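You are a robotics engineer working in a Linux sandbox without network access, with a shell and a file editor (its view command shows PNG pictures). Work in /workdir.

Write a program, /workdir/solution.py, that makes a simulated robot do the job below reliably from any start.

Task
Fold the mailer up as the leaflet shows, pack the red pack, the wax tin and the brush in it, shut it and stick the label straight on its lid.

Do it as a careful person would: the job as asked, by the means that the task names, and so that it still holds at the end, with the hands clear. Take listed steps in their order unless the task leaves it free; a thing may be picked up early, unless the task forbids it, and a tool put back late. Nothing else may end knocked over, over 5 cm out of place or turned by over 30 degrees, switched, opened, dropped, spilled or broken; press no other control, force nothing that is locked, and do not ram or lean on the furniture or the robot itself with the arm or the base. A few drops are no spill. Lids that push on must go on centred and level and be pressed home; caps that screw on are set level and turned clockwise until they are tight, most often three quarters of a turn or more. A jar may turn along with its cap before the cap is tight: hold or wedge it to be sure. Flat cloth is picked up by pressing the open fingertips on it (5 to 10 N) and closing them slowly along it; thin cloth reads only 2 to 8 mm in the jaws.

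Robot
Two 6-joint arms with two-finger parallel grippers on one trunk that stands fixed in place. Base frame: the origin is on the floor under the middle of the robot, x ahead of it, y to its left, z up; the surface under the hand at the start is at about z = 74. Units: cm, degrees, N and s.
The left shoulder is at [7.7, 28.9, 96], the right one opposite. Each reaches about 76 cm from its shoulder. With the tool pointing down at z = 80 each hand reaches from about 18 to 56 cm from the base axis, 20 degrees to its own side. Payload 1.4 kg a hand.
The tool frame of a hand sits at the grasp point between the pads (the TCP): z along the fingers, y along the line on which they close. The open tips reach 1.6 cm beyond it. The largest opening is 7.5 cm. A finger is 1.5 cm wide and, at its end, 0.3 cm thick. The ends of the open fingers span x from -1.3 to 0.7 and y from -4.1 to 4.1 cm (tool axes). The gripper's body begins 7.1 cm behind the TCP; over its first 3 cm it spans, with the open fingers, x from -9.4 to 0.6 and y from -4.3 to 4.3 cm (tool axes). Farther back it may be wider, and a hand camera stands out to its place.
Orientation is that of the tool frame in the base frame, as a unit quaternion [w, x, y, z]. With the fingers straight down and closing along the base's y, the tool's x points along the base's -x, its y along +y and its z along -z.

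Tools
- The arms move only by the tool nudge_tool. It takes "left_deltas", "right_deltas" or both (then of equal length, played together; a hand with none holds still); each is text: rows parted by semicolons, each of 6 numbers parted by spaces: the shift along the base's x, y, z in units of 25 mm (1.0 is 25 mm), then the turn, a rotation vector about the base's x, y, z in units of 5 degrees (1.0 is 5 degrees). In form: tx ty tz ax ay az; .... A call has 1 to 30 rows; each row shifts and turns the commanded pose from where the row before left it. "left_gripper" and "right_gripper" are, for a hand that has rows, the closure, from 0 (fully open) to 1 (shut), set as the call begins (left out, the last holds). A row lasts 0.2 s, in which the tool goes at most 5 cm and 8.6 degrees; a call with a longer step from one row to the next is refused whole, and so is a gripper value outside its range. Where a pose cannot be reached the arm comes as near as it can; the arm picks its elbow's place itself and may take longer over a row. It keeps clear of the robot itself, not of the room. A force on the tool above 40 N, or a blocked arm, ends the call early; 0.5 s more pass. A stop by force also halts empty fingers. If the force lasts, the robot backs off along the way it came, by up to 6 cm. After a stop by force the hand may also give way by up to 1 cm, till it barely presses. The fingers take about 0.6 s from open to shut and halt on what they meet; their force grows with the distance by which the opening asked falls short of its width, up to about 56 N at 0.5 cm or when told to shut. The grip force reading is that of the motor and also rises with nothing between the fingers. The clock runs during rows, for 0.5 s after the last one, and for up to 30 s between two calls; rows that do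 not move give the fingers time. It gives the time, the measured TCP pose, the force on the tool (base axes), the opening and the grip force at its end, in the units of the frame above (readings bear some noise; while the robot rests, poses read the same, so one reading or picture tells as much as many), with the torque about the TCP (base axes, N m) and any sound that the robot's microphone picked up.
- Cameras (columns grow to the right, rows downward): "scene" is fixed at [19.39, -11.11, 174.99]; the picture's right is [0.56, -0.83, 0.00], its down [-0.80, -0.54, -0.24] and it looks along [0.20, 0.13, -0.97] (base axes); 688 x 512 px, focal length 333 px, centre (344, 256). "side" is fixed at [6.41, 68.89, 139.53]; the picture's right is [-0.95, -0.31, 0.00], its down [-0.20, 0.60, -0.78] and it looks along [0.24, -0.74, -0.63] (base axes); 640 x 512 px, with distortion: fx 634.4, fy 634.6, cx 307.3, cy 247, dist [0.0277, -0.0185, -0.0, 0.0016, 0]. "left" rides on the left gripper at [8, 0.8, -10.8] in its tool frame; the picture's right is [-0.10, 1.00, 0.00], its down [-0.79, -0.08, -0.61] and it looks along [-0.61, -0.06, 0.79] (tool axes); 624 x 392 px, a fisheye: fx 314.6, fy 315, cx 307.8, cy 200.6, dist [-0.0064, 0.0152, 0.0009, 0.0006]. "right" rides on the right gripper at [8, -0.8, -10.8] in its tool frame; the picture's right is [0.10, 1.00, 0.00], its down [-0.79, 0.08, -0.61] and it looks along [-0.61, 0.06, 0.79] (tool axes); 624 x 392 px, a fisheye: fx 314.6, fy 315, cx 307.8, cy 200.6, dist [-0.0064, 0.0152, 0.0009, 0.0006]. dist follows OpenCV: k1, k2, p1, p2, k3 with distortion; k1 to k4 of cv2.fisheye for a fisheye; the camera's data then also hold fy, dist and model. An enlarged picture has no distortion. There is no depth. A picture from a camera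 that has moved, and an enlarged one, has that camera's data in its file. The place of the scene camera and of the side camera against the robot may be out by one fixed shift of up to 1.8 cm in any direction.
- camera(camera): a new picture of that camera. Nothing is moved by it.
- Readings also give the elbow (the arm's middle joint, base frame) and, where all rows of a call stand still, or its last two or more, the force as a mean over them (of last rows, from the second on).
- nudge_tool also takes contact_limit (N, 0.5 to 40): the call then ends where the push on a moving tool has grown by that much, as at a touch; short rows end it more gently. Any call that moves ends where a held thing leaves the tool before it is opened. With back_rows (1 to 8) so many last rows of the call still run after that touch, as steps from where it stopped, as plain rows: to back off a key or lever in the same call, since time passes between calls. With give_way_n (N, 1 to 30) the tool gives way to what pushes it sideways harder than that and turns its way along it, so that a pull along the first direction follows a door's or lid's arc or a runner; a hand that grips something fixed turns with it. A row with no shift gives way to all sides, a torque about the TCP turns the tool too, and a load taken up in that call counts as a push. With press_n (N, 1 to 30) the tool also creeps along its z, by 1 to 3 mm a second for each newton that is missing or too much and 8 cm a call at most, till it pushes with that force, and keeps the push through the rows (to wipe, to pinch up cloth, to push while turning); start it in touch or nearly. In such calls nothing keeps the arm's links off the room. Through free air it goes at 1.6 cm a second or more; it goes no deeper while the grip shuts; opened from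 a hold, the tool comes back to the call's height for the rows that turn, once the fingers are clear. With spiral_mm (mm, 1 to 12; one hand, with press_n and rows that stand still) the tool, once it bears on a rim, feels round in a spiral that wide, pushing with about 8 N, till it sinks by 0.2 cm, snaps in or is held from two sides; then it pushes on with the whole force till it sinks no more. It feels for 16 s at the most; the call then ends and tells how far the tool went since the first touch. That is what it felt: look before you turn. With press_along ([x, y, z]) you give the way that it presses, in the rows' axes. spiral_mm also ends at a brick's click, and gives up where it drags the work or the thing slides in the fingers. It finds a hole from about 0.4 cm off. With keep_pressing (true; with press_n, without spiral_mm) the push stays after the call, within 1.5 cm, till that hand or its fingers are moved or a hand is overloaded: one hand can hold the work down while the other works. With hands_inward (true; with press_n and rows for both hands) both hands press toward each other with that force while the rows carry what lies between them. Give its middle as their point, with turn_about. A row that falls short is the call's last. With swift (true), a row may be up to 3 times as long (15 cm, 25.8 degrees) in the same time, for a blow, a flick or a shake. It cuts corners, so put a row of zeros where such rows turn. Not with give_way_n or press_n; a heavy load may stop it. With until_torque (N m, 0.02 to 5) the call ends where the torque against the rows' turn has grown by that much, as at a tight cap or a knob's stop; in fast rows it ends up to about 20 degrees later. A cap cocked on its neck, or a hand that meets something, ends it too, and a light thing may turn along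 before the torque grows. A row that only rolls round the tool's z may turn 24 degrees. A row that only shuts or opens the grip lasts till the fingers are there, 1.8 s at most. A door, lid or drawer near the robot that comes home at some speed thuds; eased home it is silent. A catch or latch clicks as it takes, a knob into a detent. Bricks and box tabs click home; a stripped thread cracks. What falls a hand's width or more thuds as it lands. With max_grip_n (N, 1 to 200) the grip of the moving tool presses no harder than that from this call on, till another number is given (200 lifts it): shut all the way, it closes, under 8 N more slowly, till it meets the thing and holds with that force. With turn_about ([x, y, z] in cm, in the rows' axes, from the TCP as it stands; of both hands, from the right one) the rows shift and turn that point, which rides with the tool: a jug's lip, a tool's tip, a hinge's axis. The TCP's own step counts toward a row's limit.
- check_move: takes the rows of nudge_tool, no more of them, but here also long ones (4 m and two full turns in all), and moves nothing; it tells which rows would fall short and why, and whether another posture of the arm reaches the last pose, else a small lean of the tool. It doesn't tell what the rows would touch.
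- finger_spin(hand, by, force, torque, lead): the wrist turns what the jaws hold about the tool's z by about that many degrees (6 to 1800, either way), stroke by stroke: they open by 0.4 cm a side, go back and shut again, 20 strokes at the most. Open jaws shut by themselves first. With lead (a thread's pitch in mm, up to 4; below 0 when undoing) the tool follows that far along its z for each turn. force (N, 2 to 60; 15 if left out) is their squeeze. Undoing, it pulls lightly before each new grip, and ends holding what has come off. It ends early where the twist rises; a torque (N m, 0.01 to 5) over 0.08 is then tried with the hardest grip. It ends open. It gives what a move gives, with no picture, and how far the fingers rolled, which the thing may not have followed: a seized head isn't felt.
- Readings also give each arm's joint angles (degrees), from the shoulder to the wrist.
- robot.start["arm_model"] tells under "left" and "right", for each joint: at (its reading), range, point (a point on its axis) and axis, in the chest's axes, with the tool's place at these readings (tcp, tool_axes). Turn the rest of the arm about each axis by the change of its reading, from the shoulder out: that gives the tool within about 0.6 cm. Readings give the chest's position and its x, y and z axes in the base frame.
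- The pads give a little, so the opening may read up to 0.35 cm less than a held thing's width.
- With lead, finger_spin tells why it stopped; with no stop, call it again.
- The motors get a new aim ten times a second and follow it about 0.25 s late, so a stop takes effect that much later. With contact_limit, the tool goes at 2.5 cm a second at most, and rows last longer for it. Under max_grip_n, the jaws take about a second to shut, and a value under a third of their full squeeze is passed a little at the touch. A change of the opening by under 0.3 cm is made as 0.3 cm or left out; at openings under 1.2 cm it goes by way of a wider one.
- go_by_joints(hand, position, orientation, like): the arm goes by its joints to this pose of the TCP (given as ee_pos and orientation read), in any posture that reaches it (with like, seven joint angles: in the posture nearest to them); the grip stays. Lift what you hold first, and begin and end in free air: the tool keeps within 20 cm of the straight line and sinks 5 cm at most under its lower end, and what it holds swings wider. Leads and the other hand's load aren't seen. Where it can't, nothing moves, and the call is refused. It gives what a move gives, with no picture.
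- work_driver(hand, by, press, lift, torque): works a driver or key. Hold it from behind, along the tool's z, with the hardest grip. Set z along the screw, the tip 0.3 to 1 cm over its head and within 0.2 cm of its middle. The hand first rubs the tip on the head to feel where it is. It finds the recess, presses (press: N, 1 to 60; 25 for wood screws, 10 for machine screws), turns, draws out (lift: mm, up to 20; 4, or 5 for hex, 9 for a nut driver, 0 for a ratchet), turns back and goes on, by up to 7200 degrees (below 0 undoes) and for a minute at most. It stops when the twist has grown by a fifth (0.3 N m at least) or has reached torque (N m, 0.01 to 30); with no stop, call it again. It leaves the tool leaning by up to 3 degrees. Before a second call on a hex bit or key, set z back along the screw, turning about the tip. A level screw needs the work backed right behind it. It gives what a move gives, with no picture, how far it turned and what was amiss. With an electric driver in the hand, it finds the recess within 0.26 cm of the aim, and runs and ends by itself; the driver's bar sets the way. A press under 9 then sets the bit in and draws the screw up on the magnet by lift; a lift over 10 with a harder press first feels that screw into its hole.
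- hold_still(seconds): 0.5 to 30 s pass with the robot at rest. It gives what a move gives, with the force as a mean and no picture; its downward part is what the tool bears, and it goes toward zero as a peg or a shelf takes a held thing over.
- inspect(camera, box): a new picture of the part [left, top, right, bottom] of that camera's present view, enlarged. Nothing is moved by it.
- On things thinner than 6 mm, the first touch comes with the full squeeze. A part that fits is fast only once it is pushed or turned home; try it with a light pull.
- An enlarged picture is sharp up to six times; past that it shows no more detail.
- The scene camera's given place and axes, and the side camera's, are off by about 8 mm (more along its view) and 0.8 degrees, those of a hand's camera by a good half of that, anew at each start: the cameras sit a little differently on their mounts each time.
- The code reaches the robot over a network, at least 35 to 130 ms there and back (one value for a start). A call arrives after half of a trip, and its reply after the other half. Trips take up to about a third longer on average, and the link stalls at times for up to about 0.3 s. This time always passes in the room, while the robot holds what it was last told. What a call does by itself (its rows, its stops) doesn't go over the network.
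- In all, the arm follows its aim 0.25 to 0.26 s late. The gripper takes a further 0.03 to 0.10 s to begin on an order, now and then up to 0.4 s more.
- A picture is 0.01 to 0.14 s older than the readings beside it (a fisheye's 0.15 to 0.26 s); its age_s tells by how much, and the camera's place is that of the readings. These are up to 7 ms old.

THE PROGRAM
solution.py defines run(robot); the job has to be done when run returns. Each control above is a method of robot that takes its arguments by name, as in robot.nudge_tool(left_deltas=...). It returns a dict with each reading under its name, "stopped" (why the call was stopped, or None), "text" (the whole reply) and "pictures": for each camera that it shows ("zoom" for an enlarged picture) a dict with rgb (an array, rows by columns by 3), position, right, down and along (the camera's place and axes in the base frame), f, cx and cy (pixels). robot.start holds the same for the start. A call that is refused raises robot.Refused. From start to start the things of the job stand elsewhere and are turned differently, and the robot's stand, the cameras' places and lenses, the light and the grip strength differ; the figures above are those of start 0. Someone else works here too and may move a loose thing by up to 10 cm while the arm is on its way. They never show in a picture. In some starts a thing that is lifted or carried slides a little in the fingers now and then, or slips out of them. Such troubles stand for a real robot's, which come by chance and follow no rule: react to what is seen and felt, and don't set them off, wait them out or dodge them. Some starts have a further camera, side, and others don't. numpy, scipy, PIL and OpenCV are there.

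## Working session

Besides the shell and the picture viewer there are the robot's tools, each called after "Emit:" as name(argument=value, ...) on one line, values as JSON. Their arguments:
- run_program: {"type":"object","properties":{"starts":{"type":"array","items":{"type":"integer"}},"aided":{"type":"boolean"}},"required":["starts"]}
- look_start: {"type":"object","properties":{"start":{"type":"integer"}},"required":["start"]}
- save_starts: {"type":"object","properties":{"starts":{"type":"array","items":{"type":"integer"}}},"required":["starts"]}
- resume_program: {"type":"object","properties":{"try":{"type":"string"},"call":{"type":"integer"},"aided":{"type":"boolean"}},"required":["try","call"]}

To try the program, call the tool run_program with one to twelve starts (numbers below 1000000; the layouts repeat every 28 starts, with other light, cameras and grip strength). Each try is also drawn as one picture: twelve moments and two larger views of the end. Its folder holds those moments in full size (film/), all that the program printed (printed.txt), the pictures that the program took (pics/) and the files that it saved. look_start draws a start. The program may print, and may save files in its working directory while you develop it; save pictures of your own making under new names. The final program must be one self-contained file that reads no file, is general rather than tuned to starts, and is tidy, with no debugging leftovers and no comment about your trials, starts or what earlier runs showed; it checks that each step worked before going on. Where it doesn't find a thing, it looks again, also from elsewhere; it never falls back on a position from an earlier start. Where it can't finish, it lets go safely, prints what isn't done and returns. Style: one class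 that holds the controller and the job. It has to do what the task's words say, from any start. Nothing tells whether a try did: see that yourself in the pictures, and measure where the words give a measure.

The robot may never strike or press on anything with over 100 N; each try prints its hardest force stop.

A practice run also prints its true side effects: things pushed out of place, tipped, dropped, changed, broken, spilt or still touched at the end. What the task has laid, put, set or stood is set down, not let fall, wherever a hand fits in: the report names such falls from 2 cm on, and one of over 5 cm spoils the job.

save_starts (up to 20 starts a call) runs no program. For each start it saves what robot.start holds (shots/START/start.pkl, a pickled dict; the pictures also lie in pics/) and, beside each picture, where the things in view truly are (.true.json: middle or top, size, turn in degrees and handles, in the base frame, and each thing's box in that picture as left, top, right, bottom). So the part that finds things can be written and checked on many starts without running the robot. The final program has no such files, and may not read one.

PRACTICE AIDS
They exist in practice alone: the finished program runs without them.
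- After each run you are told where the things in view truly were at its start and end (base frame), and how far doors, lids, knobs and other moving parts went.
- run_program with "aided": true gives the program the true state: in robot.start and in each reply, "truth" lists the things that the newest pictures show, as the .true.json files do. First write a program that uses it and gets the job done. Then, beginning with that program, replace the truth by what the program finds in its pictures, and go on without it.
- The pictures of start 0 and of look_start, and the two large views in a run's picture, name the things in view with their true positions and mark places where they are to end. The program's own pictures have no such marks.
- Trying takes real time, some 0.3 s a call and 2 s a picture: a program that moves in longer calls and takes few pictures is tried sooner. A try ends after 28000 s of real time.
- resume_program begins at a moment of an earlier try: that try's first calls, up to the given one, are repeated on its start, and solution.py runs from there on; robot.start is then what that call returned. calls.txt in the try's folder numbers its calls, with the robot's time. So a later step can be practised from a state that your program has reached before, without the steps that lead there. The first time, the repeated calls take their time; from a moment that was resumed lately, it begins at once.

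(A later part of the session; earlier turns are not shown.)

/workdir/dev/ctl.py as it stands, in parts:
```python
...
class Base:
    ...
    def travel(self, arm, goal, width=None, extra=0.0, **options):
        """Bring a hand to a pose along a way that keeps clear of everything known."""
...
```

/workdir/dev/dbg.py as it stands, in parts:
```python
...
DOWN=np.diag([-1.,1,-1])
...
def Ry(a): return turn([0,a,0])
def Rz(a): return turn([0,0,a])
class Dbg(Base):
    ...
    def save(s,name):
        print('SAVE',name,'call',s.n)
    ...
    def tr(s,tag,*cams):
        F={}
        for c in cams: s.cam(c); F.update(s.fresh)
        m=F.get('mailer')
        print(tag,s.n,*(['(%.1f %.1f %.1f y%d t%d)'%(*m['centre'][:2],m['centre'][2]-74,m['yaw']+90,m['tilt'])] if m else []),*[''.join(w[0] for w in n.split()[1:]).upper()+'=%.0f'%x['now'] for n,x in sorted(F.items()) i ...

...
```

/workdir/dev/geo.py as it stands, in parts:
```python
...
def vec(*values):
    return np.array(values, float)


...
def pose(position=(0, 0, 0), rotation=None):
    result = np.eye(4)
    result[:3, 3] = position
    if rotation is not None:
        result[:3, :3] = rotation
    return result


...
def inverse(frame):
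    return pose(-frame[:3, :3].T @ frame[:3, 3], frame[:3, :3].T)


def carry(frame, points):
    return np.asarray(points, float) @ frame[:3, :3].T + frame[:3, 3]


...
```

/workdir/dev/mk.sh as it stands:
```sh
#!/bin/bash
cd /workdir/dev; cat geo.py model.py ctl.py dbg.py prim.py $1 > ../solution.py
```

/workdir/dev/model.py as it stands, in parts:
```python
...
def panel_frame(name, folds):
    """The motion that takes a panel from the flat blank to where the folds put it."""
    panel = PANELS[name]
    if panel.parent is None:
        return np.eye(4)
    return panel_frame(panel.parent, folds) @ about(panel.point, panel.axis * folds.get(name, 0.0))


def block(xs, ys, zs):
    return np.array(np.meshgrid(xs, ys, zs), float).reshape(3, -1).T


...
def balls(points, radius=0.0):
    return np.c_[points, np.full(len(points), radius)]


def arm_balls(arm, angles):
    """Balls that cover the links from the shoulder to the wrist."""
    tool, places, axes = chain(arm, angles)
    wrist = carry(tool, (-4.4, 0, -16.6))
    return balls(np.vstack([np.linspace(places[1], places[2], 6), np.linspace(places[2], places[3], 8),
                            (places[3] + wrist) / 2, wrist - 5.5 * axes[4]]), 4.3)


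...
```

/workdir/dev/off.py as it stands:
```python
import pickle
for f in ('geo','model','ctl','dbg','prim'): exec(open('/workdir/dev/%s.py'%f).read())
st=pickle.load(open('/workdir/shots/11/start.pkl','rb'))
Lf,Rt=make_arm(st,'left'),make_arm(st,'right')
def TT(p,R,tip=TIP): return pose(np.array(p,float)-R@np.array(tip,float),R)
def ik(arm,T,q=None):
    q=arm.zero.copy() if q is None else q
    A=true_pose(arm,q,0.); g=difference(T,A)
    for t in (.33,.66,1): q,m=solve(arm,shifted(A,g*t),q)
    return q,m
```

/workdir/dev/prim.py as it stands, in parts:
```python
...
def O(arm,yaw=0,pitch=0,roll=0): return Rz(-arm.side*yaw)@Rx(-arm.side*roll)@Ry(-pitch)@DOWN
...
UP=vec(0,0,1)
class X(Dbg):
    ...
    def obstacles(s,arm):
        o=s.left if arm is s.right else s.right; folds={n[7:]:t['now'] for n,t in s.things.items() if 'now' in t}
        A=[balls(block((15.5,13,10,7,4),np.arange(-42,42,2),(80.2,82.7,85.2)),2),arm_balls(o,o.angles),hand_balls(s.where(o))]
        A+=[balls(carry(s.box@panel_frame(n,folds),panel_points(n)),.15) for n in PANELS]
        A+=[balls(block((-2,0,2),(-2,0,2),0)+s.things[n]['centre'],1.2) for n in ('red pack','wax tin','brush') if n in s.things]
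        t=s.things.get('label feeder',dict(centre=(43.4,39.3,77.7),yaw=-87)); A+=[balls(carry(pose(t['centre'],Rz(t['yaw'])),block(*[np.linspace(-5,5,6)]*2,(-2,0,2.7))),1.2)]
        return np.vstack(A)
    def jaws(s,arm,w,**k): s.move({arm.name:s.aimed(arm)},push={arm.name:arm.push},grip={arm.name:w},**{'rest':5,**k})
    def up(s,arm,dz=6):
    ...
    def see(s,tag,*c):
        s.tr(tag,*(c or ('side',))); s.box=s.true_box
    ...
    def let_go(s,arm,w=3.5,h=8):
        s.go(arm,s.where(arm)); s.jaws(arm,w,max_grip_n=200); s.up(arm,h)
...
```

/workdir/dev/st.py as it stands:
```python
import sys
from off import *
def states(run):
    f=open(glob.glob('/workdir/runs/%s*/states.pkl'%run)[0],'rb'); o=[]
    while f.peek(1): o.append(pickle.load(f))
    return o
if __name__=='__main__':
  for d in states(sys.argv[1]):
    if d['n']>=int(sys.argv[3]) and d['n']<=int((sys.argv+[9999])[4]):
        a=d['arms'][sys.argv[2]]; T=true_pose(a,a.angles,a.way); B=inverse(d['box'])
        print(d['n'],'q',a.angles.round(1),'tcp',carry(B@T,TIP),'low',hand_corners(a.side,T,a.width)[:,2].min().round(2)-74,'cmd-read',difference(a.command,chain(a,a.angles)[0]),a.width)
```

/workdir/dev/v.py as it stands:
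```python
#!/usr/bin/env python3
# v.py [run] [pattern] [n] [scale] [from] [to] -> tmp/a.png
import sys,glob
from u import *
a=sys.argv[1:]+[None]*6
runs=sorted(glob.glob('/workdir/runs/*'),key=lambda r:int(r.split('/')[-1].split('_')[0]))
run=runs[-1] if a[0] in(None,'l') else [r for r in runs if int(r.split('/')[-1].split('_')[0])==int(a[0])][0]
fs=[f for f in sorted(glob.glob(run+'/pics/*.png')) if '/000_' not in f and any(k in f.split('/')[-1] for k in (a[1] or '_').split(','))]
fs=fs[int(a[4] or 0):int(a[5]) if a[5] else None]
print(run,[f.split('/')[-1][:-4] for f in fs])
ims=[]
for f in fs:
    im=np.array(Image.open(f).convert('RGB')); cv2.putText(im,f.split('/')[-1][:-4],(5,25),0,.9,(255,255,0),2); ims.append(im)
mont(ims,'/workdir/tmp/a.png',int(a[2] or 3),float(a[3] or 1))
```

Emit:
resume_program(try="069_start11", call=480, aided=true)

```text
start 11: the program ran to its end; ended at 734 s after 3 calls; force stops 0; side effects: none; picture: runs/071_start11/film.png
truly, at the start (base frame, cm): mailer middle [40.7, 4.3, 74.1], turned -89.0 degrees; red pack middle [36.5, -25.7, 74.8], turned -16.0 degrees; mailer inside top [41.1, 4.3, 74.3], turned -89.0 degrees; wax tin middle [55.3, -17.1, 74.8], turned 142.0 degrees; brush middle [45.2, -26.0, 74.9], turned 73.0 degrees; label middle [39.4, 39.2, 81.5], turned -87.0 degrees; mailer right inner wall middle [40.9, -15.6, 74.1], turned to 0.0 degrees (shut 90.0, open 0.0); mailer left front ear middle [31.9, 16.2, 74.1], turned to -0.0 degrees (shut 90.0, open 0.0); mailer front wall middle [31.9, 4.2, 74.1], turned to 0.0 degrees (shut 90.0, open 0.0); mailer right wall top middle [40.8, -12.2, 74.1], turned to 0.0 degrees (shut 90.0, open 0.0); mailer right outer wall middle [40.8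, -8.7, 74.1], turned to -0.0 degrees (shut 90.0, open 0.0); mailer right front ear middle [32.1, -7.8, 74.1], turned to -0.0 degrees (shut 90.0, open 0.0); mailer left outer wall middle [40.5, 17.3, 74.1], turned to -0.0 degrees (shut 90.0, open 0.0); mailer left wall top middle [40.5, 20.8, 74.1], turned to 0.0 degrees (shut 90.0, open 0.0); mailer left inner wall middle [40.5, 24.2, 74.1], turned to 0.0 degrees (shut 90.0, open 0.0); mailer right back ear middle [49.5, -7.6, 74.1], turned to 0.0 degrees (shut 90.0, open 0.0)
truly, at the end (base frame, cm): mailer middle [37.1, -3.4, 74.1], turned -95.0 degrees; red pack middle [38.0, 0.8, 75.1], turned -93.0 degrees; mailer inside top [37.5, -3.4, 74.3], turned -95.0 degrees; wax tin middle [55.3, -17.1, 74.8], turned 142.0 degrees; brush middle [45.2, -26.0, 74.9], turned 73.0 degrees; label middle [39.4, 39.2, 81.5], turned -87.0 degrees; mailer left lid wing middle [44.0, 7.1, 86.0], turned to 0.3 degrees (shut 90.0, open 0.0); mailer right lid wing middle [41.9, -14.9, 86.0], turned to -0.0 degrees (shut 90.0, open 0.0); mailer right wall top middle [36.2, -12.8, 80.5], turned to 81.7 degrees (shut 90.0, open 0.0); mailer left wall top middle [38.0, 6.1, 80.5], turned to 81.0 degrees (shut 90.0, open 0.0); mailer right outer wall middle [36.1, -13.2, 77.3], turned to 89.6 degrees (shut 90.0, open 0.0); mailer right inner wall middle [36.2, -12.5, 77.5], turned to 97.6 degrees (shut 90.0, open 0.0); mailer left outer wall middle [38.0, 6.4, 77.3], turned to 89.6 degrees (shut 90.0, open 0.0); mailer left inner wall middle [37.9, 5.7, 77.5], turned to 98.2 degrees (shut 90.0, open 0.0); mailer left back ear middle [41.1, 5.8, 77.2], turned to 89.5 degrees (shut 90.0, open 0.0); mailer tuck flap middle [43.3, -3.9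, 94.2], turned to -0.0 degrees (shut 90.0, open 0.0)
truly, parts that move: mailer right inner wall turns from 90 (shut) to 0 (open) degrees: 0 at the start, 0 to 97.6 on the way, 97.6 at the end; mailer left front ear turns from 90 (shut) to 0 (open) degrees: -0 at the start, -0 to -0 on the way, -0 at the end; mailer front wall turns from 90 (shut) to 0 (open) degrees: 0 at the start, 0 to 89.4 on the way, 89.4 at the end; mailer right wall top turns from 90 (shut) to 0 (open) degrees: 0 at the start, 0 to 81.7 on the way, 81.7 at the end; mailer right outer wall turns from 90 (shut) to 0 (open) degrees: -0 at the start, -0 to 89.6 on the way, 89.6 at the end; mailer right front ear turns from 90 (shut) to 0 (open) degrees: -0 at the start, -0 to -0 on the way, -0 at the end; mailer left outer wall turns from 90 (shut) to 0 (open) degrees: -0 at the start, -0 to 89.6 on the way, 89.6 at the end; mailer left wall top turns from 90 (shut) to 0 (open) degrees: 0 at the start, 0 to 81 on the way, 81 at the end
 482 (37.1 -3.4 0.1 y-5 t0) BW=89 FW=89 LWT=81 RIW=98 ROW=90 RWT=82
TROUBLE Trouble("right hand out of reach, approached as far as the arm can row 5 (row 5: the arm would meet the robot's body; short by 0.4 cm and 0.0 degrees)") [('go', 678), ('travel', 449), ('play', 375)] b.travel(R,G(4),7.5,within=.2); b.go(R,G(.95),speed=5,within=.2); b.jaws(R,0,max_grip_n=10
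```

```bash
cd /workdir/dev; python3 st.py 071 right 480; python3 st.py 069 right 478; python3 - <<'E'
p=open('prim.py').read()
p=p.replace("arm_balls(o,o.angles),","balls(block(6,(-30,30),(88,92,96)),7.5),arm_balls(o,o.angles),")
p=p.replace("    def jaws(s,","""    def travel(s,*a,**k):
        for i in range(3):
            try: return Base.travel(s,*a,**k)
            except Trouble as e:
                print('RETRY',str(e)[-80:])
                if i==2: raise
    def jaws(s,""",1)
open('prim.py','w').write(p)
E
./mk.sh e1.py
```

```text
483 q [  3.6 -36.7 148.5  27.6  91.   13.8] tcp [ -4.27 -25.    17.09] low 16.11 cmd-read [-0.   -0.   -0.01 -0.    0.01 -0.  ] 7.5
478 q [ 20.3  -7.4 144.4  11.6 101.1  20.4] tcp [ -1.98 -17.72  10.14] low 9.739999999999995 cmd-read [ 0.   -0.23  0.19  0.71 -0.67  0.34] 5.4
481 q [14.6 41.7 95.4  9.6 89.7  0.8] tcp [ 19.47 -11.81   3.86] low 3.430000000000007 cmd-read [-0.5  -0.38 -1.18  0.43  1.22  0.5 ] 7.5
482 q [14.2 41.7 95.5  9.5 88.9  0.7] tcp [ 19.5  -11.92   3.79] low 3.3799999999999955 cmd-read [-0.59 -0.44 -1.2   0.2   1.35  0.29] 7.5
483 q [13.8 44.9 95.8  3.2 88.8  0.8] tcp [ 20.83 -11.75   2.03] low 1.5799999999999983 cmd-read [-1.96 -0.47 -2.44 -0.59  3.97  0.7 ] 7.49
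484 q [14.  44.9 96.   2.9 88.6  0.7] tcp [ 20.93 -11.86   2.04] low 1.5799999999999983 cmd-read [-3.43 -0.06 -3.44 -1.47  6.75  1.49] 7.48
485 q [14.1 44.9 96.1  2.8 88.8  0.8] tcp [ 20.87 -11.88   1.97] low 1.5 cmd-read [-4.48 -0.45 -4.26 -3.42  8.77  1.18] 7.46
486 q [14.1 45.  96.1  2.8 88.9  0.8] tcp [ 20.82 -11.85   1.9 ] low 1.4399999999999977 cmd-read [-5.62 -0.55 -4.97 -4.27 10.96  1.47] 7.46
487 q [15.2 46.  97.2  3.9 89.9  1.2] tcp [ 19.15 -11.75   0.26] low -0.15000000000000568 cmd-read [-4.01 -0.84 -3.36 -2.87  8.03  1.25] 4.91
488 q [ 45.9  23.4 112.8  22.1 113.   46.9] tcp [ 0.37 -0.86  7.85] low 7.420000000000002 cmd-read [ 0.67  0.61  0.19  1.27 -0.44  0.43] 4.91
489 q [ 45.9  23.3 112.3  22.1 112.9  46.9] tcp [ 0.54 -0.56  8.08] low 7.670000000000002 cmd-read [ 0.91  0.77  1.62  2.61 -1.92  0.37] 4.91
490 q [ 46.   22.9 112.3  22.2 113.   47. ] tcp [ 0.57 -0.44  8.33] low 7.930000000000007 cmd-read [ 0.18 -0.04  0.74  1.39 -0.69  0.31] 4.91
492 q [ 46.1  31.7 116.2   5.9 114.   47.7] tcp [2.01 0.7  2.78] low 2.269999999999996 cmd-read [-1.89 -1.44 -1.86 -2.85  4.37  1.18] 2.48
493 q [ 46.   31.5 116.5   5.5 113.8  47.7] tcp [1.99 0.71 2.75] low 2.230000000000004 cmd-read [-2.86 -2.05 -2.43 -4.1   6.69  1.49] 2.46
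494 q [ 46.1  31.6 116.5   5.9 113.7  47.7] tcp [1.84 0.66 2.67] low 2.1700000000000017 cmd-read [-3.88 -2.95 -2.92 -5.81  9.14  1.63] 2.46
495 q [ 46.1  31.5 116.6   6.  113.6  47.6] tcp [1.72 0.58 2.64] low 2.1400000000000006 cmd-read [-4.85 -3.76 -3.35 -7.42 11.45  1.6 ] 2.46
496 q [ 46.2  31.5 117.3   4.4 113.7  47.7] tcp [1.83 0.72 2.59] low 2.069999999999993 cmd-read [-3.26 -2.13 -3.67 -3.99  7.78  1.68] 2.46
497 q [ 46.1  32.9 118.2   4.2 112.1  47.8] tcp [0.82 0.16 1.06] low 0.5600000000000023 cmd-read [-2.23 -1.67 -2.18 -3.48  5.2   1.24] 3.46
499 q [ 23.3  -8.6 145.   13.6 103.3  24.9] tcp [ -2.1  -17.89  10.22] low 9.819999999999993 cmd-read [ 0.11 -0.05  0.08  0.66 -0.78  0.21] 3.47
502 q [  9.   23.4 127.1  -0.1 102.4  23.1] tcp [-20.23 -14.12   3.56] low 3.1599999999999966 cmd-read [-0.07 -0.42 -0.62 -0.51  0.13 -1.29] 7.48
503 q [  9.1  23.4 127.1  -0.5 102.4  23.2] tcp [-20.14 -14.2    3.58] low 3.180000000000007 cmd-read [ 0.85 -0.3  -0.   -0.39 -0.96 -1.2 ] 7.48
504 q [  9.   23.4 126.6  -0.6 102.4  23.1] tcp [-19.91 -14.49   3.78] low 3.3700000000000045 cmd-read [ 0.8  -0.29 -0.   -0.35 -0.91 -1.24] 7.48
505 q [  9.   28.7 128.1  -6.6 102.5  23.2] tcp [-20.13 -14.24   0.7 ] low 0.3100000000000023 cmd-read [-0.26 -0.46 -0.76 -0.56  0.26 -1.18] 7.48
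506 q [  9.1  29.  128.2  -7.2 102.6  23.2] tcp [-20.04 -14.35   0.63] low 0.23000000000000398 cmd-read [-0.29 -0.46 -0.73 -0.48  0.33 -1.19] 7.48
507 q [  9.   29.1 128.3  -7.8 102.8  23.2] tcp [-20.09 -14.48   0.58] low 0.18000000000000682 cmd-read [-0.36 -0.36 -0.68 -0.27  0.65 -1.02] 3.3
508 q [ 28.2  36.2  93.3  21.4  73.2 -26.2] tcp [ 0.24 -5.46  7.94] low 7.549999999999997 cmd-read [ 0.72  0.59  0.03  0.31 -0.89 -0.16] 3.3
509 q [ 28.1  36.2  92.3  21.4  73.1 -26.3] tcp [ 0.76 -5.78  8.47] low 8.060000000000002 cmd-read [ 0.57  0.53 -0.09  0.17 -0.65 -0.23] 3.3
510 q [ 28.1  36.2  92.3  21.4  73.1 -26.3] tcp [ 0.76 -5.78  8.47] low 8.060000000000002 cmd-read [ 0.57  0.53 -0.09  0.17 -0.65 -0.23] 3.3
511 q [ 28.1  36.2  92.3  21.4  73.1 -26.3] tcp [ 0.76 -5.78  8.47] low 8.060000000000002 cmd-read [ 0.57  0.53 -0.09  0.17 -0.65 -0.23] 3.3
512 q [ 28.2  43.3  97.1  10.4  73.  -26.3] tcp [ 0.36 -5.52  1.83] low 1.4300000000000068 cmd-read [-0.3   0.02 -1.12 -0.55  0.55 -0.3 ] 3.3
513 q [ 28.2  43.6  97.   10.5  73.1 -26.1] tcp [ 0.26 -5.43  1.54] low 1.1400000000000006 cmd-read [ 0.54  0.45 -0.39  0.14 -0.79 -0.21] 3.3
514 q [ 28.2  43.8  96.5  10.5  73.  -26.2] tcp [ 0.53 -5.63  1.68] low 1.2800000000000011 cmd-read [ 0.43  0.43 -0.37  0.1  -0.72 -0.21] 3.3
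515 q [ 28.3  44.6  97.4   8.4  73.2 -26.1] tcp [ 0.54 -5.59  0.93] low 0.5300000000000011 cmd-read [-0.56 -0.15 -1.29 -0.82  1.16 -0.21] 3.3
516 q [ 28.3  44.9  97.3   8.6  73.1 -26.2] tcp [ 0.46 -5.5   0.72] low 0.3199999999999932 cmd-read [-0.45 -0.13 -1.08 -0.72  0.85 -0.31] 4.31
518 q [ 13.7  47.8  68.   39.3  67.  -40.3] tcp [ -2.33 -17.79   9.87] low 9.469999999999999 cmd-read [ 0.3   0.08 -0.38  0.7   0.73  0.35] 4.31
```

Emit:
resume_program(try="069_start11", call=480, aided=true)

```text
start 11: the program ran to its end; ended at 880 s after 86 calls; force stops 0; side effects: so mailer flap is still touched; picture: runs/072_start11/film.png
truly, at the start (base frame, cm): mailer middle [40.7, 4.3, 74.1], turned -89.0 degrees; red pack middle [36.5, -25.7, 74.8], turned -16.0 degrees; mailer inside top [41.1, 4.3, 74.3], turned -89.0 degrees; wax tin middle [55.3, -17.1, 74.8], turned 142.0 degrees; brush middle [45.2, -26.0, 74.9], turned 73.0 degrees; label middle [39.4, 39.2, 81.5], turned -87.0 degrees; mailer right inner wall middle [40.9, -15.6, 74.1], turned to 0.0 degrees (shut 90.0, open 0.0); mailer left front ear middle [31.9, 16.2, 74.1], turned to -0.0 degrees (shut 90.0, open 0.0); mailer front wall middle [31.9, 4.2, 74.1], turned to 0.0 degrees (shut 90.0, open 0.0); mailer right wall top middle [40.8, -12.2, 74.1], turned to 0.0 degrees (shut 90.0, open 0.0); mailer right outer wall middle [40.8, -8.7, 74.1], turned to -0.0 degrees (shut 90.0, open 0.0); mailer right front ear middle [32.1, -7.8, 74.1], turned to -0.0 degrees (shut 90.0, open 0.0); mailer left outer wall middle [40.5, 17.3, 74.1], turned to -0.0 degrees (shut 90.0, open 0.0); mailer left wall top middle [40.5, 20.8, 74.1], turned to 0.0 degrees (shut 90.0, open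 0.0); mailer left inner wall middle [40.5, 24.2, 74.1], turned to 0.0 degrees (shut 90.0, open 0.0); mailer right back ear middle [49.5, -7.6, 74.1], turned to 0.0 degrees (shut 90.0, open 0.0)
truly, at the end (base frame, cm): mailer middle [34.4, -4.4, 74.2], turned -94.0 degrees; red pack middle [35.5, -0.1, 75.1], turned -93.0 degrees; mailer inside top [34.8, -4.4, 74.3], turned -94.0 degrees; wax tin middle [55.5, -17.4, 74.8], turned 142.0 degrees; brush middle [34.4, -9.5, 75.2], turned 83.0 degrees; label middle [39.4, 39.2, 81.5], turned -87.0 degrees; mailer left lid wing middle [39.6, 5.9, 86.0], turned to 33.0 degrees (shut 90.0, open 0.0); mailer tuck flap middle [40.3, -4.8, 94.2], turned to -0.8 degrees (shut 90.0, open 0.0); mailer left wall top middle [35.1, 5.1, 80.5], turned to 80.9 degrees (shut 90.0, open 0.0); mailer right lid wing middle [38.4, -15.5, 86.0], turned to 24.5 degrees (shut 90.0, open 0.0); mailer lid middle [40.1, -4.8, 85.9], turned to -1.1 degrees (shut 90.0, open 0.0); mailer left outer wall middle [35.1, 5.4, 77.3], turned to 89.6 degrees (shut 90.0, open 0.0); mailer left inner wall middle [35.0, 4.7, 77.5], turned to 98.3 degrees (shut 90.0, open 0.0); mailer left front ear middle [31.9, 5.3, 77.2], turned to 89.5 degrees (shut 90.0, open 0.0); mailer right wall top middle [33.8, -13.9, 80.5], turned to 81.9 degrees (shut 90.0, open 0.0); mailer back wall middle [40.0, -4.8, 77.3], turned to 90.3 degrees (shut 90.0, open 0.0)
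truly, parts that move: mailer right inner wall turns from 90 (shut) to 0 (open) degrees: 0 at the start, 0 to 97.6 on the way, 97.4 at the end; mailer left front ear turns from 90 (shut) to 0 (open) degrees: -0 at the start, -0 to 89.5 on the way, 89.5 at the end; mailer front wall turns from 90 (shut) to 0 (open) degrees: 0 at the start, 0 to 89.4 on the way, 89.4 at the end; mailer right wall top turns from 90 (shut) to 0 (open) degrees: 0 at the start, 0 to 81.9 on the way, 81.9 at the end; mailer right outer wall turns from 90 (shut) to 0 (open) degrees: -0 at the start, -0 to 89.6 on the way, 89.6 at the end; mailer right front ear turns from 90 (shut) to 0 (open) degrees: -0 at the start, -0 to 89.5 on the way, 89.5 at the end; mailer left outer wall turns from 90 (shut) to 0 (open) degrees: -0 at the start, -0 to 89.6 on the way, 89.6 at the end; mailer left wall top turns from 90 (shut) to 0 (open) degrees: 0 at the start, 0 to 81 on the way, 80.9 at the end
 482 (37.1 -3.4 0.1 y-5 t0) BW=89 FW=89 LWT=81 RIW=98 ROW=90 RWT=82
wax tin 4.94
set 500 (37.1 -3.4 0.1 y-5 t0) LIW=98 LOW=90
 503 (37.1 -3.4 0.1 y-5 t0) RFE=90
{'name': 'wax tin', 'centre': [55.5, -17.4, 74.8], 'size': [5.0, 5.0, 1.7], 'yaw': 142.0, 'tilt': 0, 'foot_top_z': [74.0, 75.7]}
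SAVE wax tin call 503
brush 3.3
set 517 (36.7 -4.3 0.1 y-2 t0)
 520 (36.7 -4.3 0.1 y-2 t0)
{'name': 'brush', 'centre': [36.8, -9.3, 75.2], 'size': [3.4, 7.0, 1.8], 'yaw': 86.0, 'tilt': 0, 'foot_top_z': [74.3, 76.1]}
SAVE brush call 520
 524 (36.7 -4.3 0.1 y-2 t0) LFE=90
SAVE packed call 524
SAVE held call 529
swept 534 (35.9 -2.6 0.3 y-2 t1) L=-2 RLW=52
pinched 0.00 538 (36.5 -2.9 0.3 y-2 t1) RLW=25
rest 543 (36.0 -4.3 0.4 y-3 t2) RLW=28
 549 (35.3 -4.3 0.1 y-4 t0) L=-0 RLW=26
SAVE wing call 549
swept 557 (34.8 -4.6 0.1 y-3 t0) LLW=62
pinched 0.00 561 (34.8 -4.7 0.1 y-4 t0) LLW=39
rest 566 (34.4 -4.4 0.2 y-4 t0) LLW=33
SAVE wings call 566
```

```bash
cd /workdir/dev; python3 st.py 072 right 483 494;  python3 st.py 072 right 529 540; python3 v.py 72 side,right,scene 3 .8 9 15
```

```text
483 q [14.6 41.8 95.9  9.  89.4  0.6] tcp [ 19.43 -12.12   3.54] low 3.1200000000000045 cmd-read [-0.15  0.48 -0.29  0.27  1.07  1.26] 7.5
484 q [14.6 41.8 95.2  9.9 89.4  0.7] tcp [ 19.54 -12.02   3.84] low 3.4200000000000017 cmd-read [-0.26  0.39 -0.5   0.26  1.14  1.23] 7.5
485 q [14.7 45.9 96.2  4.5 89.5  0.7] tcp [ 19.66 -11.92   0.74] low 0.3199999999999932 cmd-read [-0.86  0.18 -1.08  0.22  1.28  1.2 ] 7.5
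486 q [14.7 45.8 96.8  4.4 89.4  0.6] tcp [ 19.31 -12.02   0.46] low 0.04999999999999716 cmd-read [-0.01  0.38  0.88  0.82 -1.02  1.09] 7.5
487 q [14.7 45.7 96.8  4.4 89.4  0.6] tcp [ 19.3  -12.03   0.45] low 0.04000000000000625 cmd-read [ 0.08  0.4   1.09  0.88 -1.26  1.09] 7.5
488 q [14.7 45.8 96.8  4.4 89.4  0.6] tcp [ 19.31 -12.03   0.46] low 0.04999999999999716 cmd-read [ 0.14  0.42  1.28  0.94 -1.49  1.09] 7.5
489 q [14.7 45.8 96.8  4.4 89.4  0.7] tcp [ 19.31 -12.02   0.46] low 0.060000000000002274 cmd-read [ 0.14  0.41  1.28  0.94 -1.49  1.09] 4.94
491 q [14.7 40.  94.8 11.4 89.   0.5] tcp [ 19.56 -11.79   5.19] low 4.790000000000006 cmd-read [ 0.33  0.33  1.21  0.53 -1.05  0.75] 1.5
493 q [ 46.2  22.4 112.3  22.8 112.9  47.1] tcp [ 0.36 -0.43  8.67] low 8.280000000000001 cmd-read [ 0.45  0.22 -0.14  0.52  0.1   0.19] 0.0
494 q [ 46.1  22.3 112.2  22.7 112.8  46.8] tcp [ 0.47 -0.4   8.74] low 8.340000000000003 cmd-read [ 0.72  0.44  1.33  2.03 -1.46 -0.14] 0.0
529 q [-12.6  -2.5 122.2  49.7  44.9 -76.4] tcp [ -0.09 -21.9   18.13] low 17.590000000000003 cmd-read [-0.41  0.06  0.2   0.82 -0.35  0.07] 4.31
530 q [  1.5  33.7  94.5  45.5  34.1 -83.7] tcp [ 10.87 -11.56  12.06] low 10.239999999999995 cmd-read [-0.15  0.28  0.8   1.1  -0.68 -0.06] 4.61
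531 q [  8.5  22.7 112.5  25.8  38.7 -69.4] tcp [ 6.92 -8.11 11.65] low 10.480000000000004 cmd-read [-0.72  2.03  0.07  2.39  1.72  2.19] 4.59
535 q [  9.9  22.9 112.3  25.   38.  -68.3] tcp [ 6.76 -7.05 11.82] low 10.450000000000003 cmd-read [-0.61  0.97 -0.1   1.58  1.58  1.35] 0.0
539 q [  9.8  23.  111.9  23.5  38.6 -68.3] tcp [ 7.58 -7.08 11.97] low 10.599999999999994 cmd-read [-1.39  1.02 -0.26  1.77  3.42  1.61] 4.52
540 q [  0.9  23.1 111.1  39.4  34.2 -84.6] tcp [  5.61 -12.06  12.16] low 10.329999999999998 cmd-read [-0.26 -0.08 -0.22  1.08  1.7  -0.15] 4.55
/workdir/runs/072_start11 ['600_side', '601_scene', '602_right', '610_right', '611_side', '612_scene']
```

View /workdir/tmp/a.png

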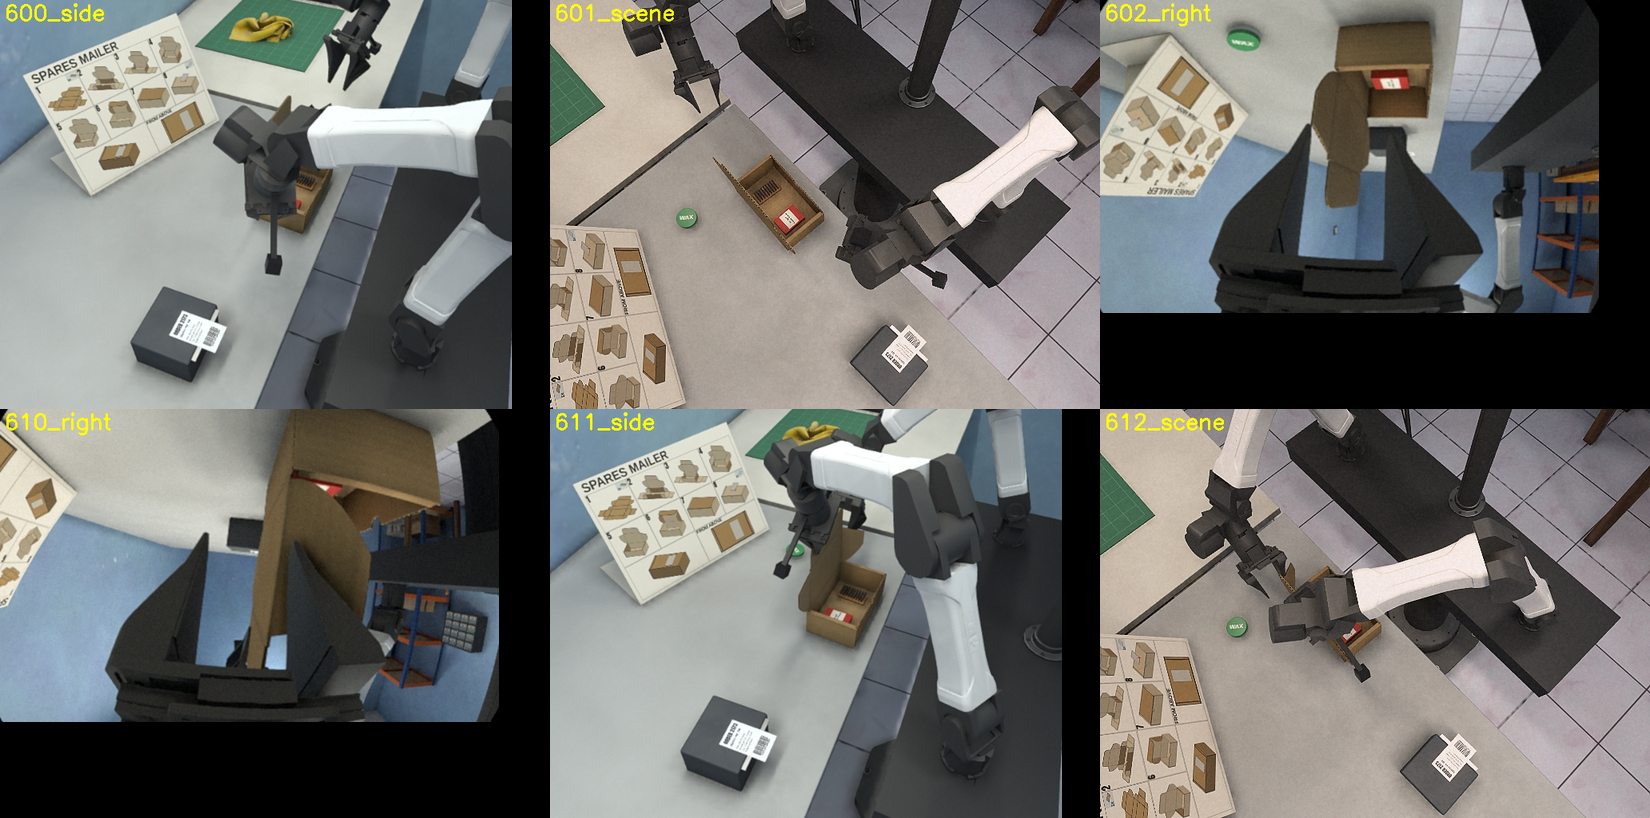

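```bash
cd /workdir/dev; cat >> prim.py <<'E'
def hold_top(b,arm):
    P=lambda z:b.P((5.65,arm.side*4.5,z),O(arm,90,35))
    b.travel(arm,P(25),4,max_grip_n=200,within=.25); b.go(arm,P(19.8)); b.jaws(arm,0); b.go(arm,P(19.6),push=-UP*7,speed=3)
def wing(s,arm):
    sd=arm.side; R=O(arm,90,55); w=5.4; tip=(-.5,np.sign(R[0,1])*w/2*-1,1.55); P=lambda u,v,z=12.3:s.P((u,sd*v,z),R,tip)
    s.travel(arm,P(8.5,12),w,max_grip_n=200,within=.3)
    s.go(arm,[P(4.5,12),P(2.1,11.3),P(1.5,9),P(2,7),P(2.9,5.8)],speed=5); s.tr('swept',arm.name,'side','scene')
    s.jaws(arm,0,max_grip_n=20); s.tr('pinched %.2f'%arm.width,arm.name,'side','scene')
    s.jaws(arm,w,max_grip_n=200); s.go(arm,[P(2.5,8.5),P(2.5,12)],speed=8); s.tr('rest',arm.name,'side','scene')
E
cat > e1.py <<'E'
def go(robot):
    b=s=X(robot,('072',524)); L,R=b.left,b.right; b.see('','side','scene'); b.things.pop('red pack',0); b.things.pop('brush',0)
    for name,v,w in (('wax tin',-.3,5),):
        t=b.things.pop(name); h=(t['yaw']+180)%180-90 if name!='wax tin' else 14
        c=vec(*t['centre'][:2],74); Rr=Rz(h)@Ry(-32)@DOWN
        G=lambda z:pose(c+UP*z-Rr@vec(-.25,0,1.3),Rr)
        b.travel(R,G(4),7.5,within=.2); b.go(R,G(.95),speed=5); b.jaws(R,0,max_grip_n=25,rest=8); print(name,R.width)
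        Q=lambda z:b.P((.3,v,z),O(R,0,32),(-.25,0,1.3))
        b.go(R,G(5)); b.travel(R,Q(9),extra=2,within=.2); b.go(R,Q(2),speed=6); b.go(R,Q(1.15),speed=3)
        b.jaws(R,R.width+1,max_grip_n=200); b.tr('set','right'); b.go(R,Q(9)); b.see('','right','scene'); print(b.things.pop(name,None))
        b.save(name)
    b.travel(R,b.P((0,-22,18),O(R,70,45))); b.see('','side','scene','right'); b.save('packed')
    hold_top(b,L); b.see('','right'); b.save('held'); wing(b,R); b.let_go(L,h=6); b.travel(L,b.P((2,22,20),O(L,80,45))); b.see('','side','scene','left'); b.save('wing')
    hold_top(b,R); b.see('','left'); wing(b,L); b.save('wings')
E
./mk.sh e1.py
```

```text
(no output)
```

Emit:
resume_program(try="072_start11", call=524, aided=true)

```text
start 11: the program ran to its end; ended at 930 s after 77 calls; force stops 0; side effects: so mailer flap is still touched; so tin was dropped, not set down; wax tin was let fall 8 cm into its place; picture: runs/073_start11/film.png
truly, at the start (base frame, cm): mailer middle [40.7, 4.3, 74.1], turned -89.0 degrees; red pack middle [36.5, -25.7, 74.8], turned -16.0 degrees; mailer inside top [41.1, 4.3, 74.3], turned -89.0 degrees; wax tin middle [55.3, -17.1, 74.8], turned 142.0 degrees; brush middle [45.2, -26.0, 74.9], turned 73.0 degrees; label middle [39.4, 39.2, 81.5], turned -87.0 degrees; mailer right inner wall middle [40.9, -15.6, 74.1], turned to 0.0 degrees (shut 90.0, open 0.0); mailer left front ear middle [31.9, 16.2, 74.1], turned to -0.0 degrees (shut 90.0, open 0.0); mailer front wall middle [31.9, 4.2, 74.1], turned to 0.0 degrees (shut 90.0, open 0.0); mailer right wall top middle [40.8, -12.2, 74.1], turned to 0.0 degrees (shut 90.0, open 0.0); mailer right outer wall middle [40.8, -8.7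, 74.1], turned to -0.0 degrees (shut 90.0, open 0.0); mailer right front ear middle [32.1, -7.8, 74.1], turned to -0.0 degrees (shut 90.0, open 0.0); mailer left outer wall middle [40.5, 17.3, 74.1], turned to -0.0 degrees (shut 90.0, open 0.0); mailer left wall top middle [40.5, 20.8, 74.1], turned to 0.0 degrees (shut 90.0, open 0.0); mailer left inner wall middle [40.5, 24.2, 74.1], turned to 0.0 degrees (shut 90.0, open 0.0); mailer right back ear middle [49.5, -7.6, 74.1], turned to 0.0 degrees (shut 90.0, open 0.0)
truly, at the end (base frame, cm): mailer middle [38.2, -2.6, 74.2], turned -86.0 degrees; red pack middle [38.6, 2.0, 75.2], turned -82.0 degrees; mailer inside top [38.6, -2.6, 74.3], turned -86.0 degrees; wax tin middle [41.0, -2.4, 75.2], turned 114.0 degrees; brush middle [39.7, -7.9, 75.2], turned 93.0 degrees; label middle [39.4, 39.2, 81.5], turned -87.0 degrees; mailer left lid wing middle [41.1, 6.0, 86.0], turned to 96.8 degrees (shut 90.0, open 0.0); mailer tuck flap middle [43.9, -2.3, 94.2], turned to 1.6 degrees (shut 90.0, open 0.0); mailer left wall top middle [37.6, 6.9, 80.5], turned to 81.0 degrees (shut 90.0, open 0.0); mailer right lid wing middle [42.2, -10.9, 86.0], turned to 95.6 degrees (shut 90.0, open 0.0); mailer left outer wall middle [37.6, 7.2, 77.3], turned to 89.6 degrees (shut 90.0, open 0.0); mailer left inner wall middle [37.6, 6.5, 77.5], turned to 98.3 degrees (shut 90.0, open 0.0); mailer lid middle [43.9, -2.3, 85.9], turned to -0.6 degrees (shut 90.0, open 0.0); mailer left front ear middle [34.4, 6.7, 77.2], turned to 89.5 degrees (shut 90.0, open 0.0); mailer back wall middle [43.8, -2.3, 77.3], turned to 89.9 degrees (shut 90.0, open 0.0); mailer right wall top middle [38.8, -12.1, 80.5], turned to 81.7 degrees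 (shut 90.0, open 0.0)
truly, parts that move: mailer right inner wall turns from 90 (shut) to 0 (open) degrees: 0 at the start, 0 to 97.6 on the way, 97.6 at the end; mailer left front ear turns from 90 (shut) to 0 (open) degrees: -0 at the start, -0 to 89.5 on the way, 89.5 at the end; mailer front wall turns from 90 (shut) to 0 (open) degrees: 0 at the start, 0 to 89.5 on the way, 89.5 at the end; mailer right wall top turns from 90 (shut) to 0 (open) degrees: 0 at the start, 0 to 81.7 on the way, 81.7 at the end; mailer right outer wall turns from 90 (shut) to 0 (open) degrees: -0 at the start, -0 to 89.6 on the way, 89.6 at the end; mailer right front ear turns from 90 (shut) to 0 (open) degrees: -0 at the start, -0 to 89.5 on the way, 89.5 at the end; mailer left outer wall turns from 90 (shut) to 0 (open) degrees: -0 at the start, -0 to 89.6 on the way, 89.6 at the end; mailer left wall top turns from 90 (shut) to 0 (open) degrees: 0 at the start, 0 to 81 on the way, 81 at the end
 526 (36.4 -2.9 0.1 y-1 t0) LFE=90 LIW=98 LOW=90 LWT=81 RIW=98 ROW=90 RWT=82
wax tin 0.0
set 540 (37.6 -2.6 0.1 y4 t0) BW=89 FW=89
 543 (37.6 -2.6 0.1 y4 t0)
{'name': 'wax tin', 'centre': [40.5, -2.3, 75.1], 'size': [5.0, 5.0, 1.7], 'yaw': 114.0, 'tilt': 0, 'foot_top_z': [74.3, 76.0]}
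SAVE wax tin call 543
 547 (37.6 -2.6 0.1 y4 t0) LBE=90
SAVE packed call 547
 553 (37.7 -2.6 0.2 y4 t0)
SAVE held call 553
swept 561 (37.5 -2.5 0.1 y3 t0) RBE=90 RLW=137
pinched 0.62 565 (37.8 -2.5 0.2 y4 t0) RLW=172 TF=2
rest 570 (37.8 -2.6 0.1 y4 t0) RLW=96
 577 (38.2 -2.7 0.1 y4 t0) RFE=90
SAVE wing call 577
 585 (38.2 -2.6 0.2 y3 t0)
swept 592 (38.0 -2.7 0.2 y4 t0) LLW=133 TF=-1
pinched 0.59 596 (38.2 -2.6 0.2 y4 t0) LLW=172 TF=2
rest 601 (38.2 -2.6 0.2 y4 t0) LLW=97
SAVE wings call 601
```

```bash
cd /workdir/dev; python3 st.py 073 right 524 560 | cut -c1-160; python3 st.py 073 right 597
```

```text
527 q [ 45.7  25.1 120.9   3.8 104.5  27. ] tcp [0.73 0.33 4.76] low 4.349999999999994 cmd-read [ 0.39 -0.19 -1.21  0.29  0.8  -0.83] 7.5
528 q [ 45.2  25.8 120.9   3.  104.3  27.1] tcp [0.98 0.21 4.35] low 3.930000000000007 cmd-read [-0.42 -1.   -2.02 -0.58  2.14 -1.86] 7.5
529 q [ 44.9  26.1 121.5   2.6 104.3  27.9] tcp [ 0.81 -0.17  3.9 ] low 3.469999999999999 cmd-read [-0.52 -0.95 -2.02 -0.81  2.27 -1.61] 7.5
530 q [ 45.   29.4 122.   -3.5 105.6  28.1] tcp [1.87 0.38 2.5 ] low 2.010000000000005 cmd-read [-1.66 -1.37 -3.18 -1.72  4.37 -0.68] 7.5
531 q [ 45.1  30.8 122.8  -4.2 103.7  28.4] tcp [0.92 0.35 1.26] low 0.8400000000000034 cmd-read [-0.74 -1.35 -1.97 -2.08  2.12 -1.43] 0.0
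532 q [ 44.9  22.8 120.1   5.7 103.5  28.3] tcp [1.08 0.54 6.24] low 5.819999999999993 cmd-read [ 0.18 -0.41 -0.34 -0.5   0.3  -0.96] 0.0
533 q [ 48.   20.6 112.1  22.4 112.1  43.8] tcp [0.69 0.26 9.9 ] low 9.489999999999995 cmd-read [ 0.05 -0.14  0.11  0.38 -0.46 -1.33] 0.0
534 q [ 47.6  20.7 112.1  22.2 112.4  43.8] tcp [0.72 0.3  9.95] low 9.540000000000006 cmd-read [-0.32 -0.99 -1.97 -1.27  1.4  -1.79] 0.0
535 q [ 47.5  21.5 112.9  21.9 112.3  43.8] tcp [ 0.42 -0.17  9.03] low 8.629999999999995 cmd-read [-0.25 -1.12 -1.94 -1.23  1.22 -1.97] 0.0
536 q [ 47.4  21.5 113.5  21.4 112.3  43.8] tcp [ 0.39 -0.38  8.82] low 8.420000000000002 cmd-read [-0.17 -1.07 -1.83 -1.11  1.18 -2.03] 0.0
537 q [ 47.7  30.1 118.5   7.3 112.3  44.1] tcp [ 0.43 -0.26  2.45] low 2.049999999999997 cmd-read [-0.47 -0.99 -1.87 -1.36  1.27 -1.49] 0.0
538 q [ 47.8  31.6 118.7   5.7 112.2  44. ] tcp [ 0.47 -0.18  1.62] low 1.2099999999999937 cmd-read [-0.57 -1.02 -1.85 -1.38  1.21 -1.44] 0.0
539 q [ 47.7  31.7 118.6   5.7 112.3  44.1] tcp [ 0.49 -0.23  1.57] low 1.1599999999999966 cmd-read [-0.59 -0.96 -1.8  -1.29  1.2  -1.31] 0.99
541 q [ 47.4  20.6 112.4  21.8 112.3  43.8] tcp [0.81 0.19 9.81] low 9.39 cmd-read [ 0.14 -0.37  0.19  0.1   0.02 -0.99] 0.99
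544 q [ -7.8   6.7 110.7  54.   43.6 -79.1] tcp [  0.19 -21.4   19.07] low 18.53 cmd-read [-0.68 -0.49 -0.62 -0.08 -0.3  -0.84] 0.99
548 q [ -7.8   6.7 110.7  54.   43.6 -79.1] tcp [  0.19 -21.39  19.07] low 18.53 cmd-read [-0.67 -0.49 -0.62 -0.09 -0.32 -0.84] 0.99
549 q [ -7.8   6.7 110.7  54.   43.6 -79.1] tcp [  0.19 -21.39  19.07] low 18.53 cmd-read [-0.67 -0.49 -0.62 -0.09 -0.32 -0.84] 0.99
550 q [ -7.8   6.7 110.7  54.   43.6 -79.1] tcp [  0.19 -21.39  19.07] low 18.53 cmd-read [-0.67 -0.49 -0.62 -0.09 -0.32 -0.84] 0.99
551 q [ -7.8   6.7 110.7  54.   43.6 -79.1] tcp [  0.19 -21.39  19.07] low 18.53 cmd-read [-0.67 -0.49 -0.62 -0.09 -0.32 -0.84] 0.99
552 q [ -7.8   6.7 110.7  54.   43.6 -79.1] tcp [  0.19 -21.39  19.07] low 18.53 cmd-read [-0.67 -0.49 -0.62 -0.09 -0.32 -0.84] 0.99
554 q [  4.7  44.1  75.1  60.   33.  -90.2] tcp [ 11.35 -11.7   12.96] low 10.879999999999995 cmd-read [-0.18 -0.07 -0.    0.19 -0.85 -0.99] 5.36
555 q [  4.4  43.7  77.5  57.4  33.  -89.1] tcp [ 11.12 -11.6   12.28] low 10.180000000000007 cmd-read [-0.01 -0.79 -0.14 -1.11 -1.14 -1.55] 5.36
556 q [  4.   43.5  77.6  57.2  33.  -89. ] tcp [ 11.22 -11.88  12.36] low 10.260000000000005 cmd-read [-0.04 -0.94 -0.36 -1.69 -1.26 -1.55] 5.36
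557 q [  4.   43.6  77.5  57.3  33.2 -89.1] tcp [ 11.22 -11.93  12.31] low 10.260000000000005 cmd-read [-0.08 -1.03 -0.56 -2.08 -1.3  -1.59] 5.36
558 q [ 13.2  30.5  98.5  38.8  35.6 -74.1] tcp [ 5.63 -6.32 12.55] low 10.930000000000007 cmd-read [ 0.48  0.38 -1.    0.09 -1.83 -0.44] 5.38
597 q [ 22.7  28.2  73.6  63.6  56.2 -67.5] tcp [ 5.94 -4.53 21.41] low 20.980000000000004 cmd-read [-1.39 -1.64 -3.37 -5.26  3.   -1.89] 0.2
598 q [ 22.7  28.   73.8  63.4  56.3 -67.4] tcp [ 5.94 -4.54 21.44] low 21.010000000000005 cmd-read [-1.38 -1.64 -3.4  -5.24  3.09 -1.84] 0.2
```

```bash
cd /workdir/dev; cat >> prim.py <<'E'
def wing_grip(b,arm,t=0,e=72,p=55):
    n=arm.name+' lid wing'; F=lambda t,e:panel_frame(n,{'back wall':90,'lid':t,n:e})
    G=inverse(F(0,90))@inverse(b.box)@b.P(carry(F(0,90),(18,arm.side*11.6,.15)),O(arm,0,p))
    return b.box@F(t,e)@G
def tuck(s,arm,v=0):
    sd=arm.side; R=O(arm,90,32); w=6; tip=(-.5,np.sign(R[0,1])*w/2*-1,1.55); P=lambda u,z:s.P((u,v,17.1+z),R,tip); cams=(arm.name,'side','scene')
    s.travel(arm,P(8.5,3.5),w,max_grip_n=200,within=.3)
    s.go(arm,[P(4.5,3.5),P(1.9,2.7),P(1.3,.3),P(1.8,-1.8),P(2.7,-3)],speed=5); s.tr('swept',*cams)
    s.jaws(arm,0,max_grip_n=30); s.tr('pinched %.2f'%arm.width,*cams)
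    s.jaws(arm,w,max_grip_n=200); s.go(arm,[P(2.3,0),P(2.3,4)],speed=8); s.tr('rest',*cams)
E
cat > e1.py <<'E'
def go(robot):
    b=s=X(robot,('073',601)); L,R=b.left,b.right; b.see('','side','scene','left')
    G=wing_grip(b,L,0,95,40); b.travel(L,G@pose((0,0,-4.5)),4,within=.3); b.go(L,G,speed=5); b.jaws(L,0,max_grip_n=200); b.go(L,wing_grip(b,L,0,72,40),push=-UP*6,speed=3)
    b.let_go(R,h=5); b.see('held %.2f'%L.width,'side','scene','right'); b.save('held')
    tuck(b,R,-1); b.save('tuck')
E
./mk.sh e1.py
```

```text
(no output)
```

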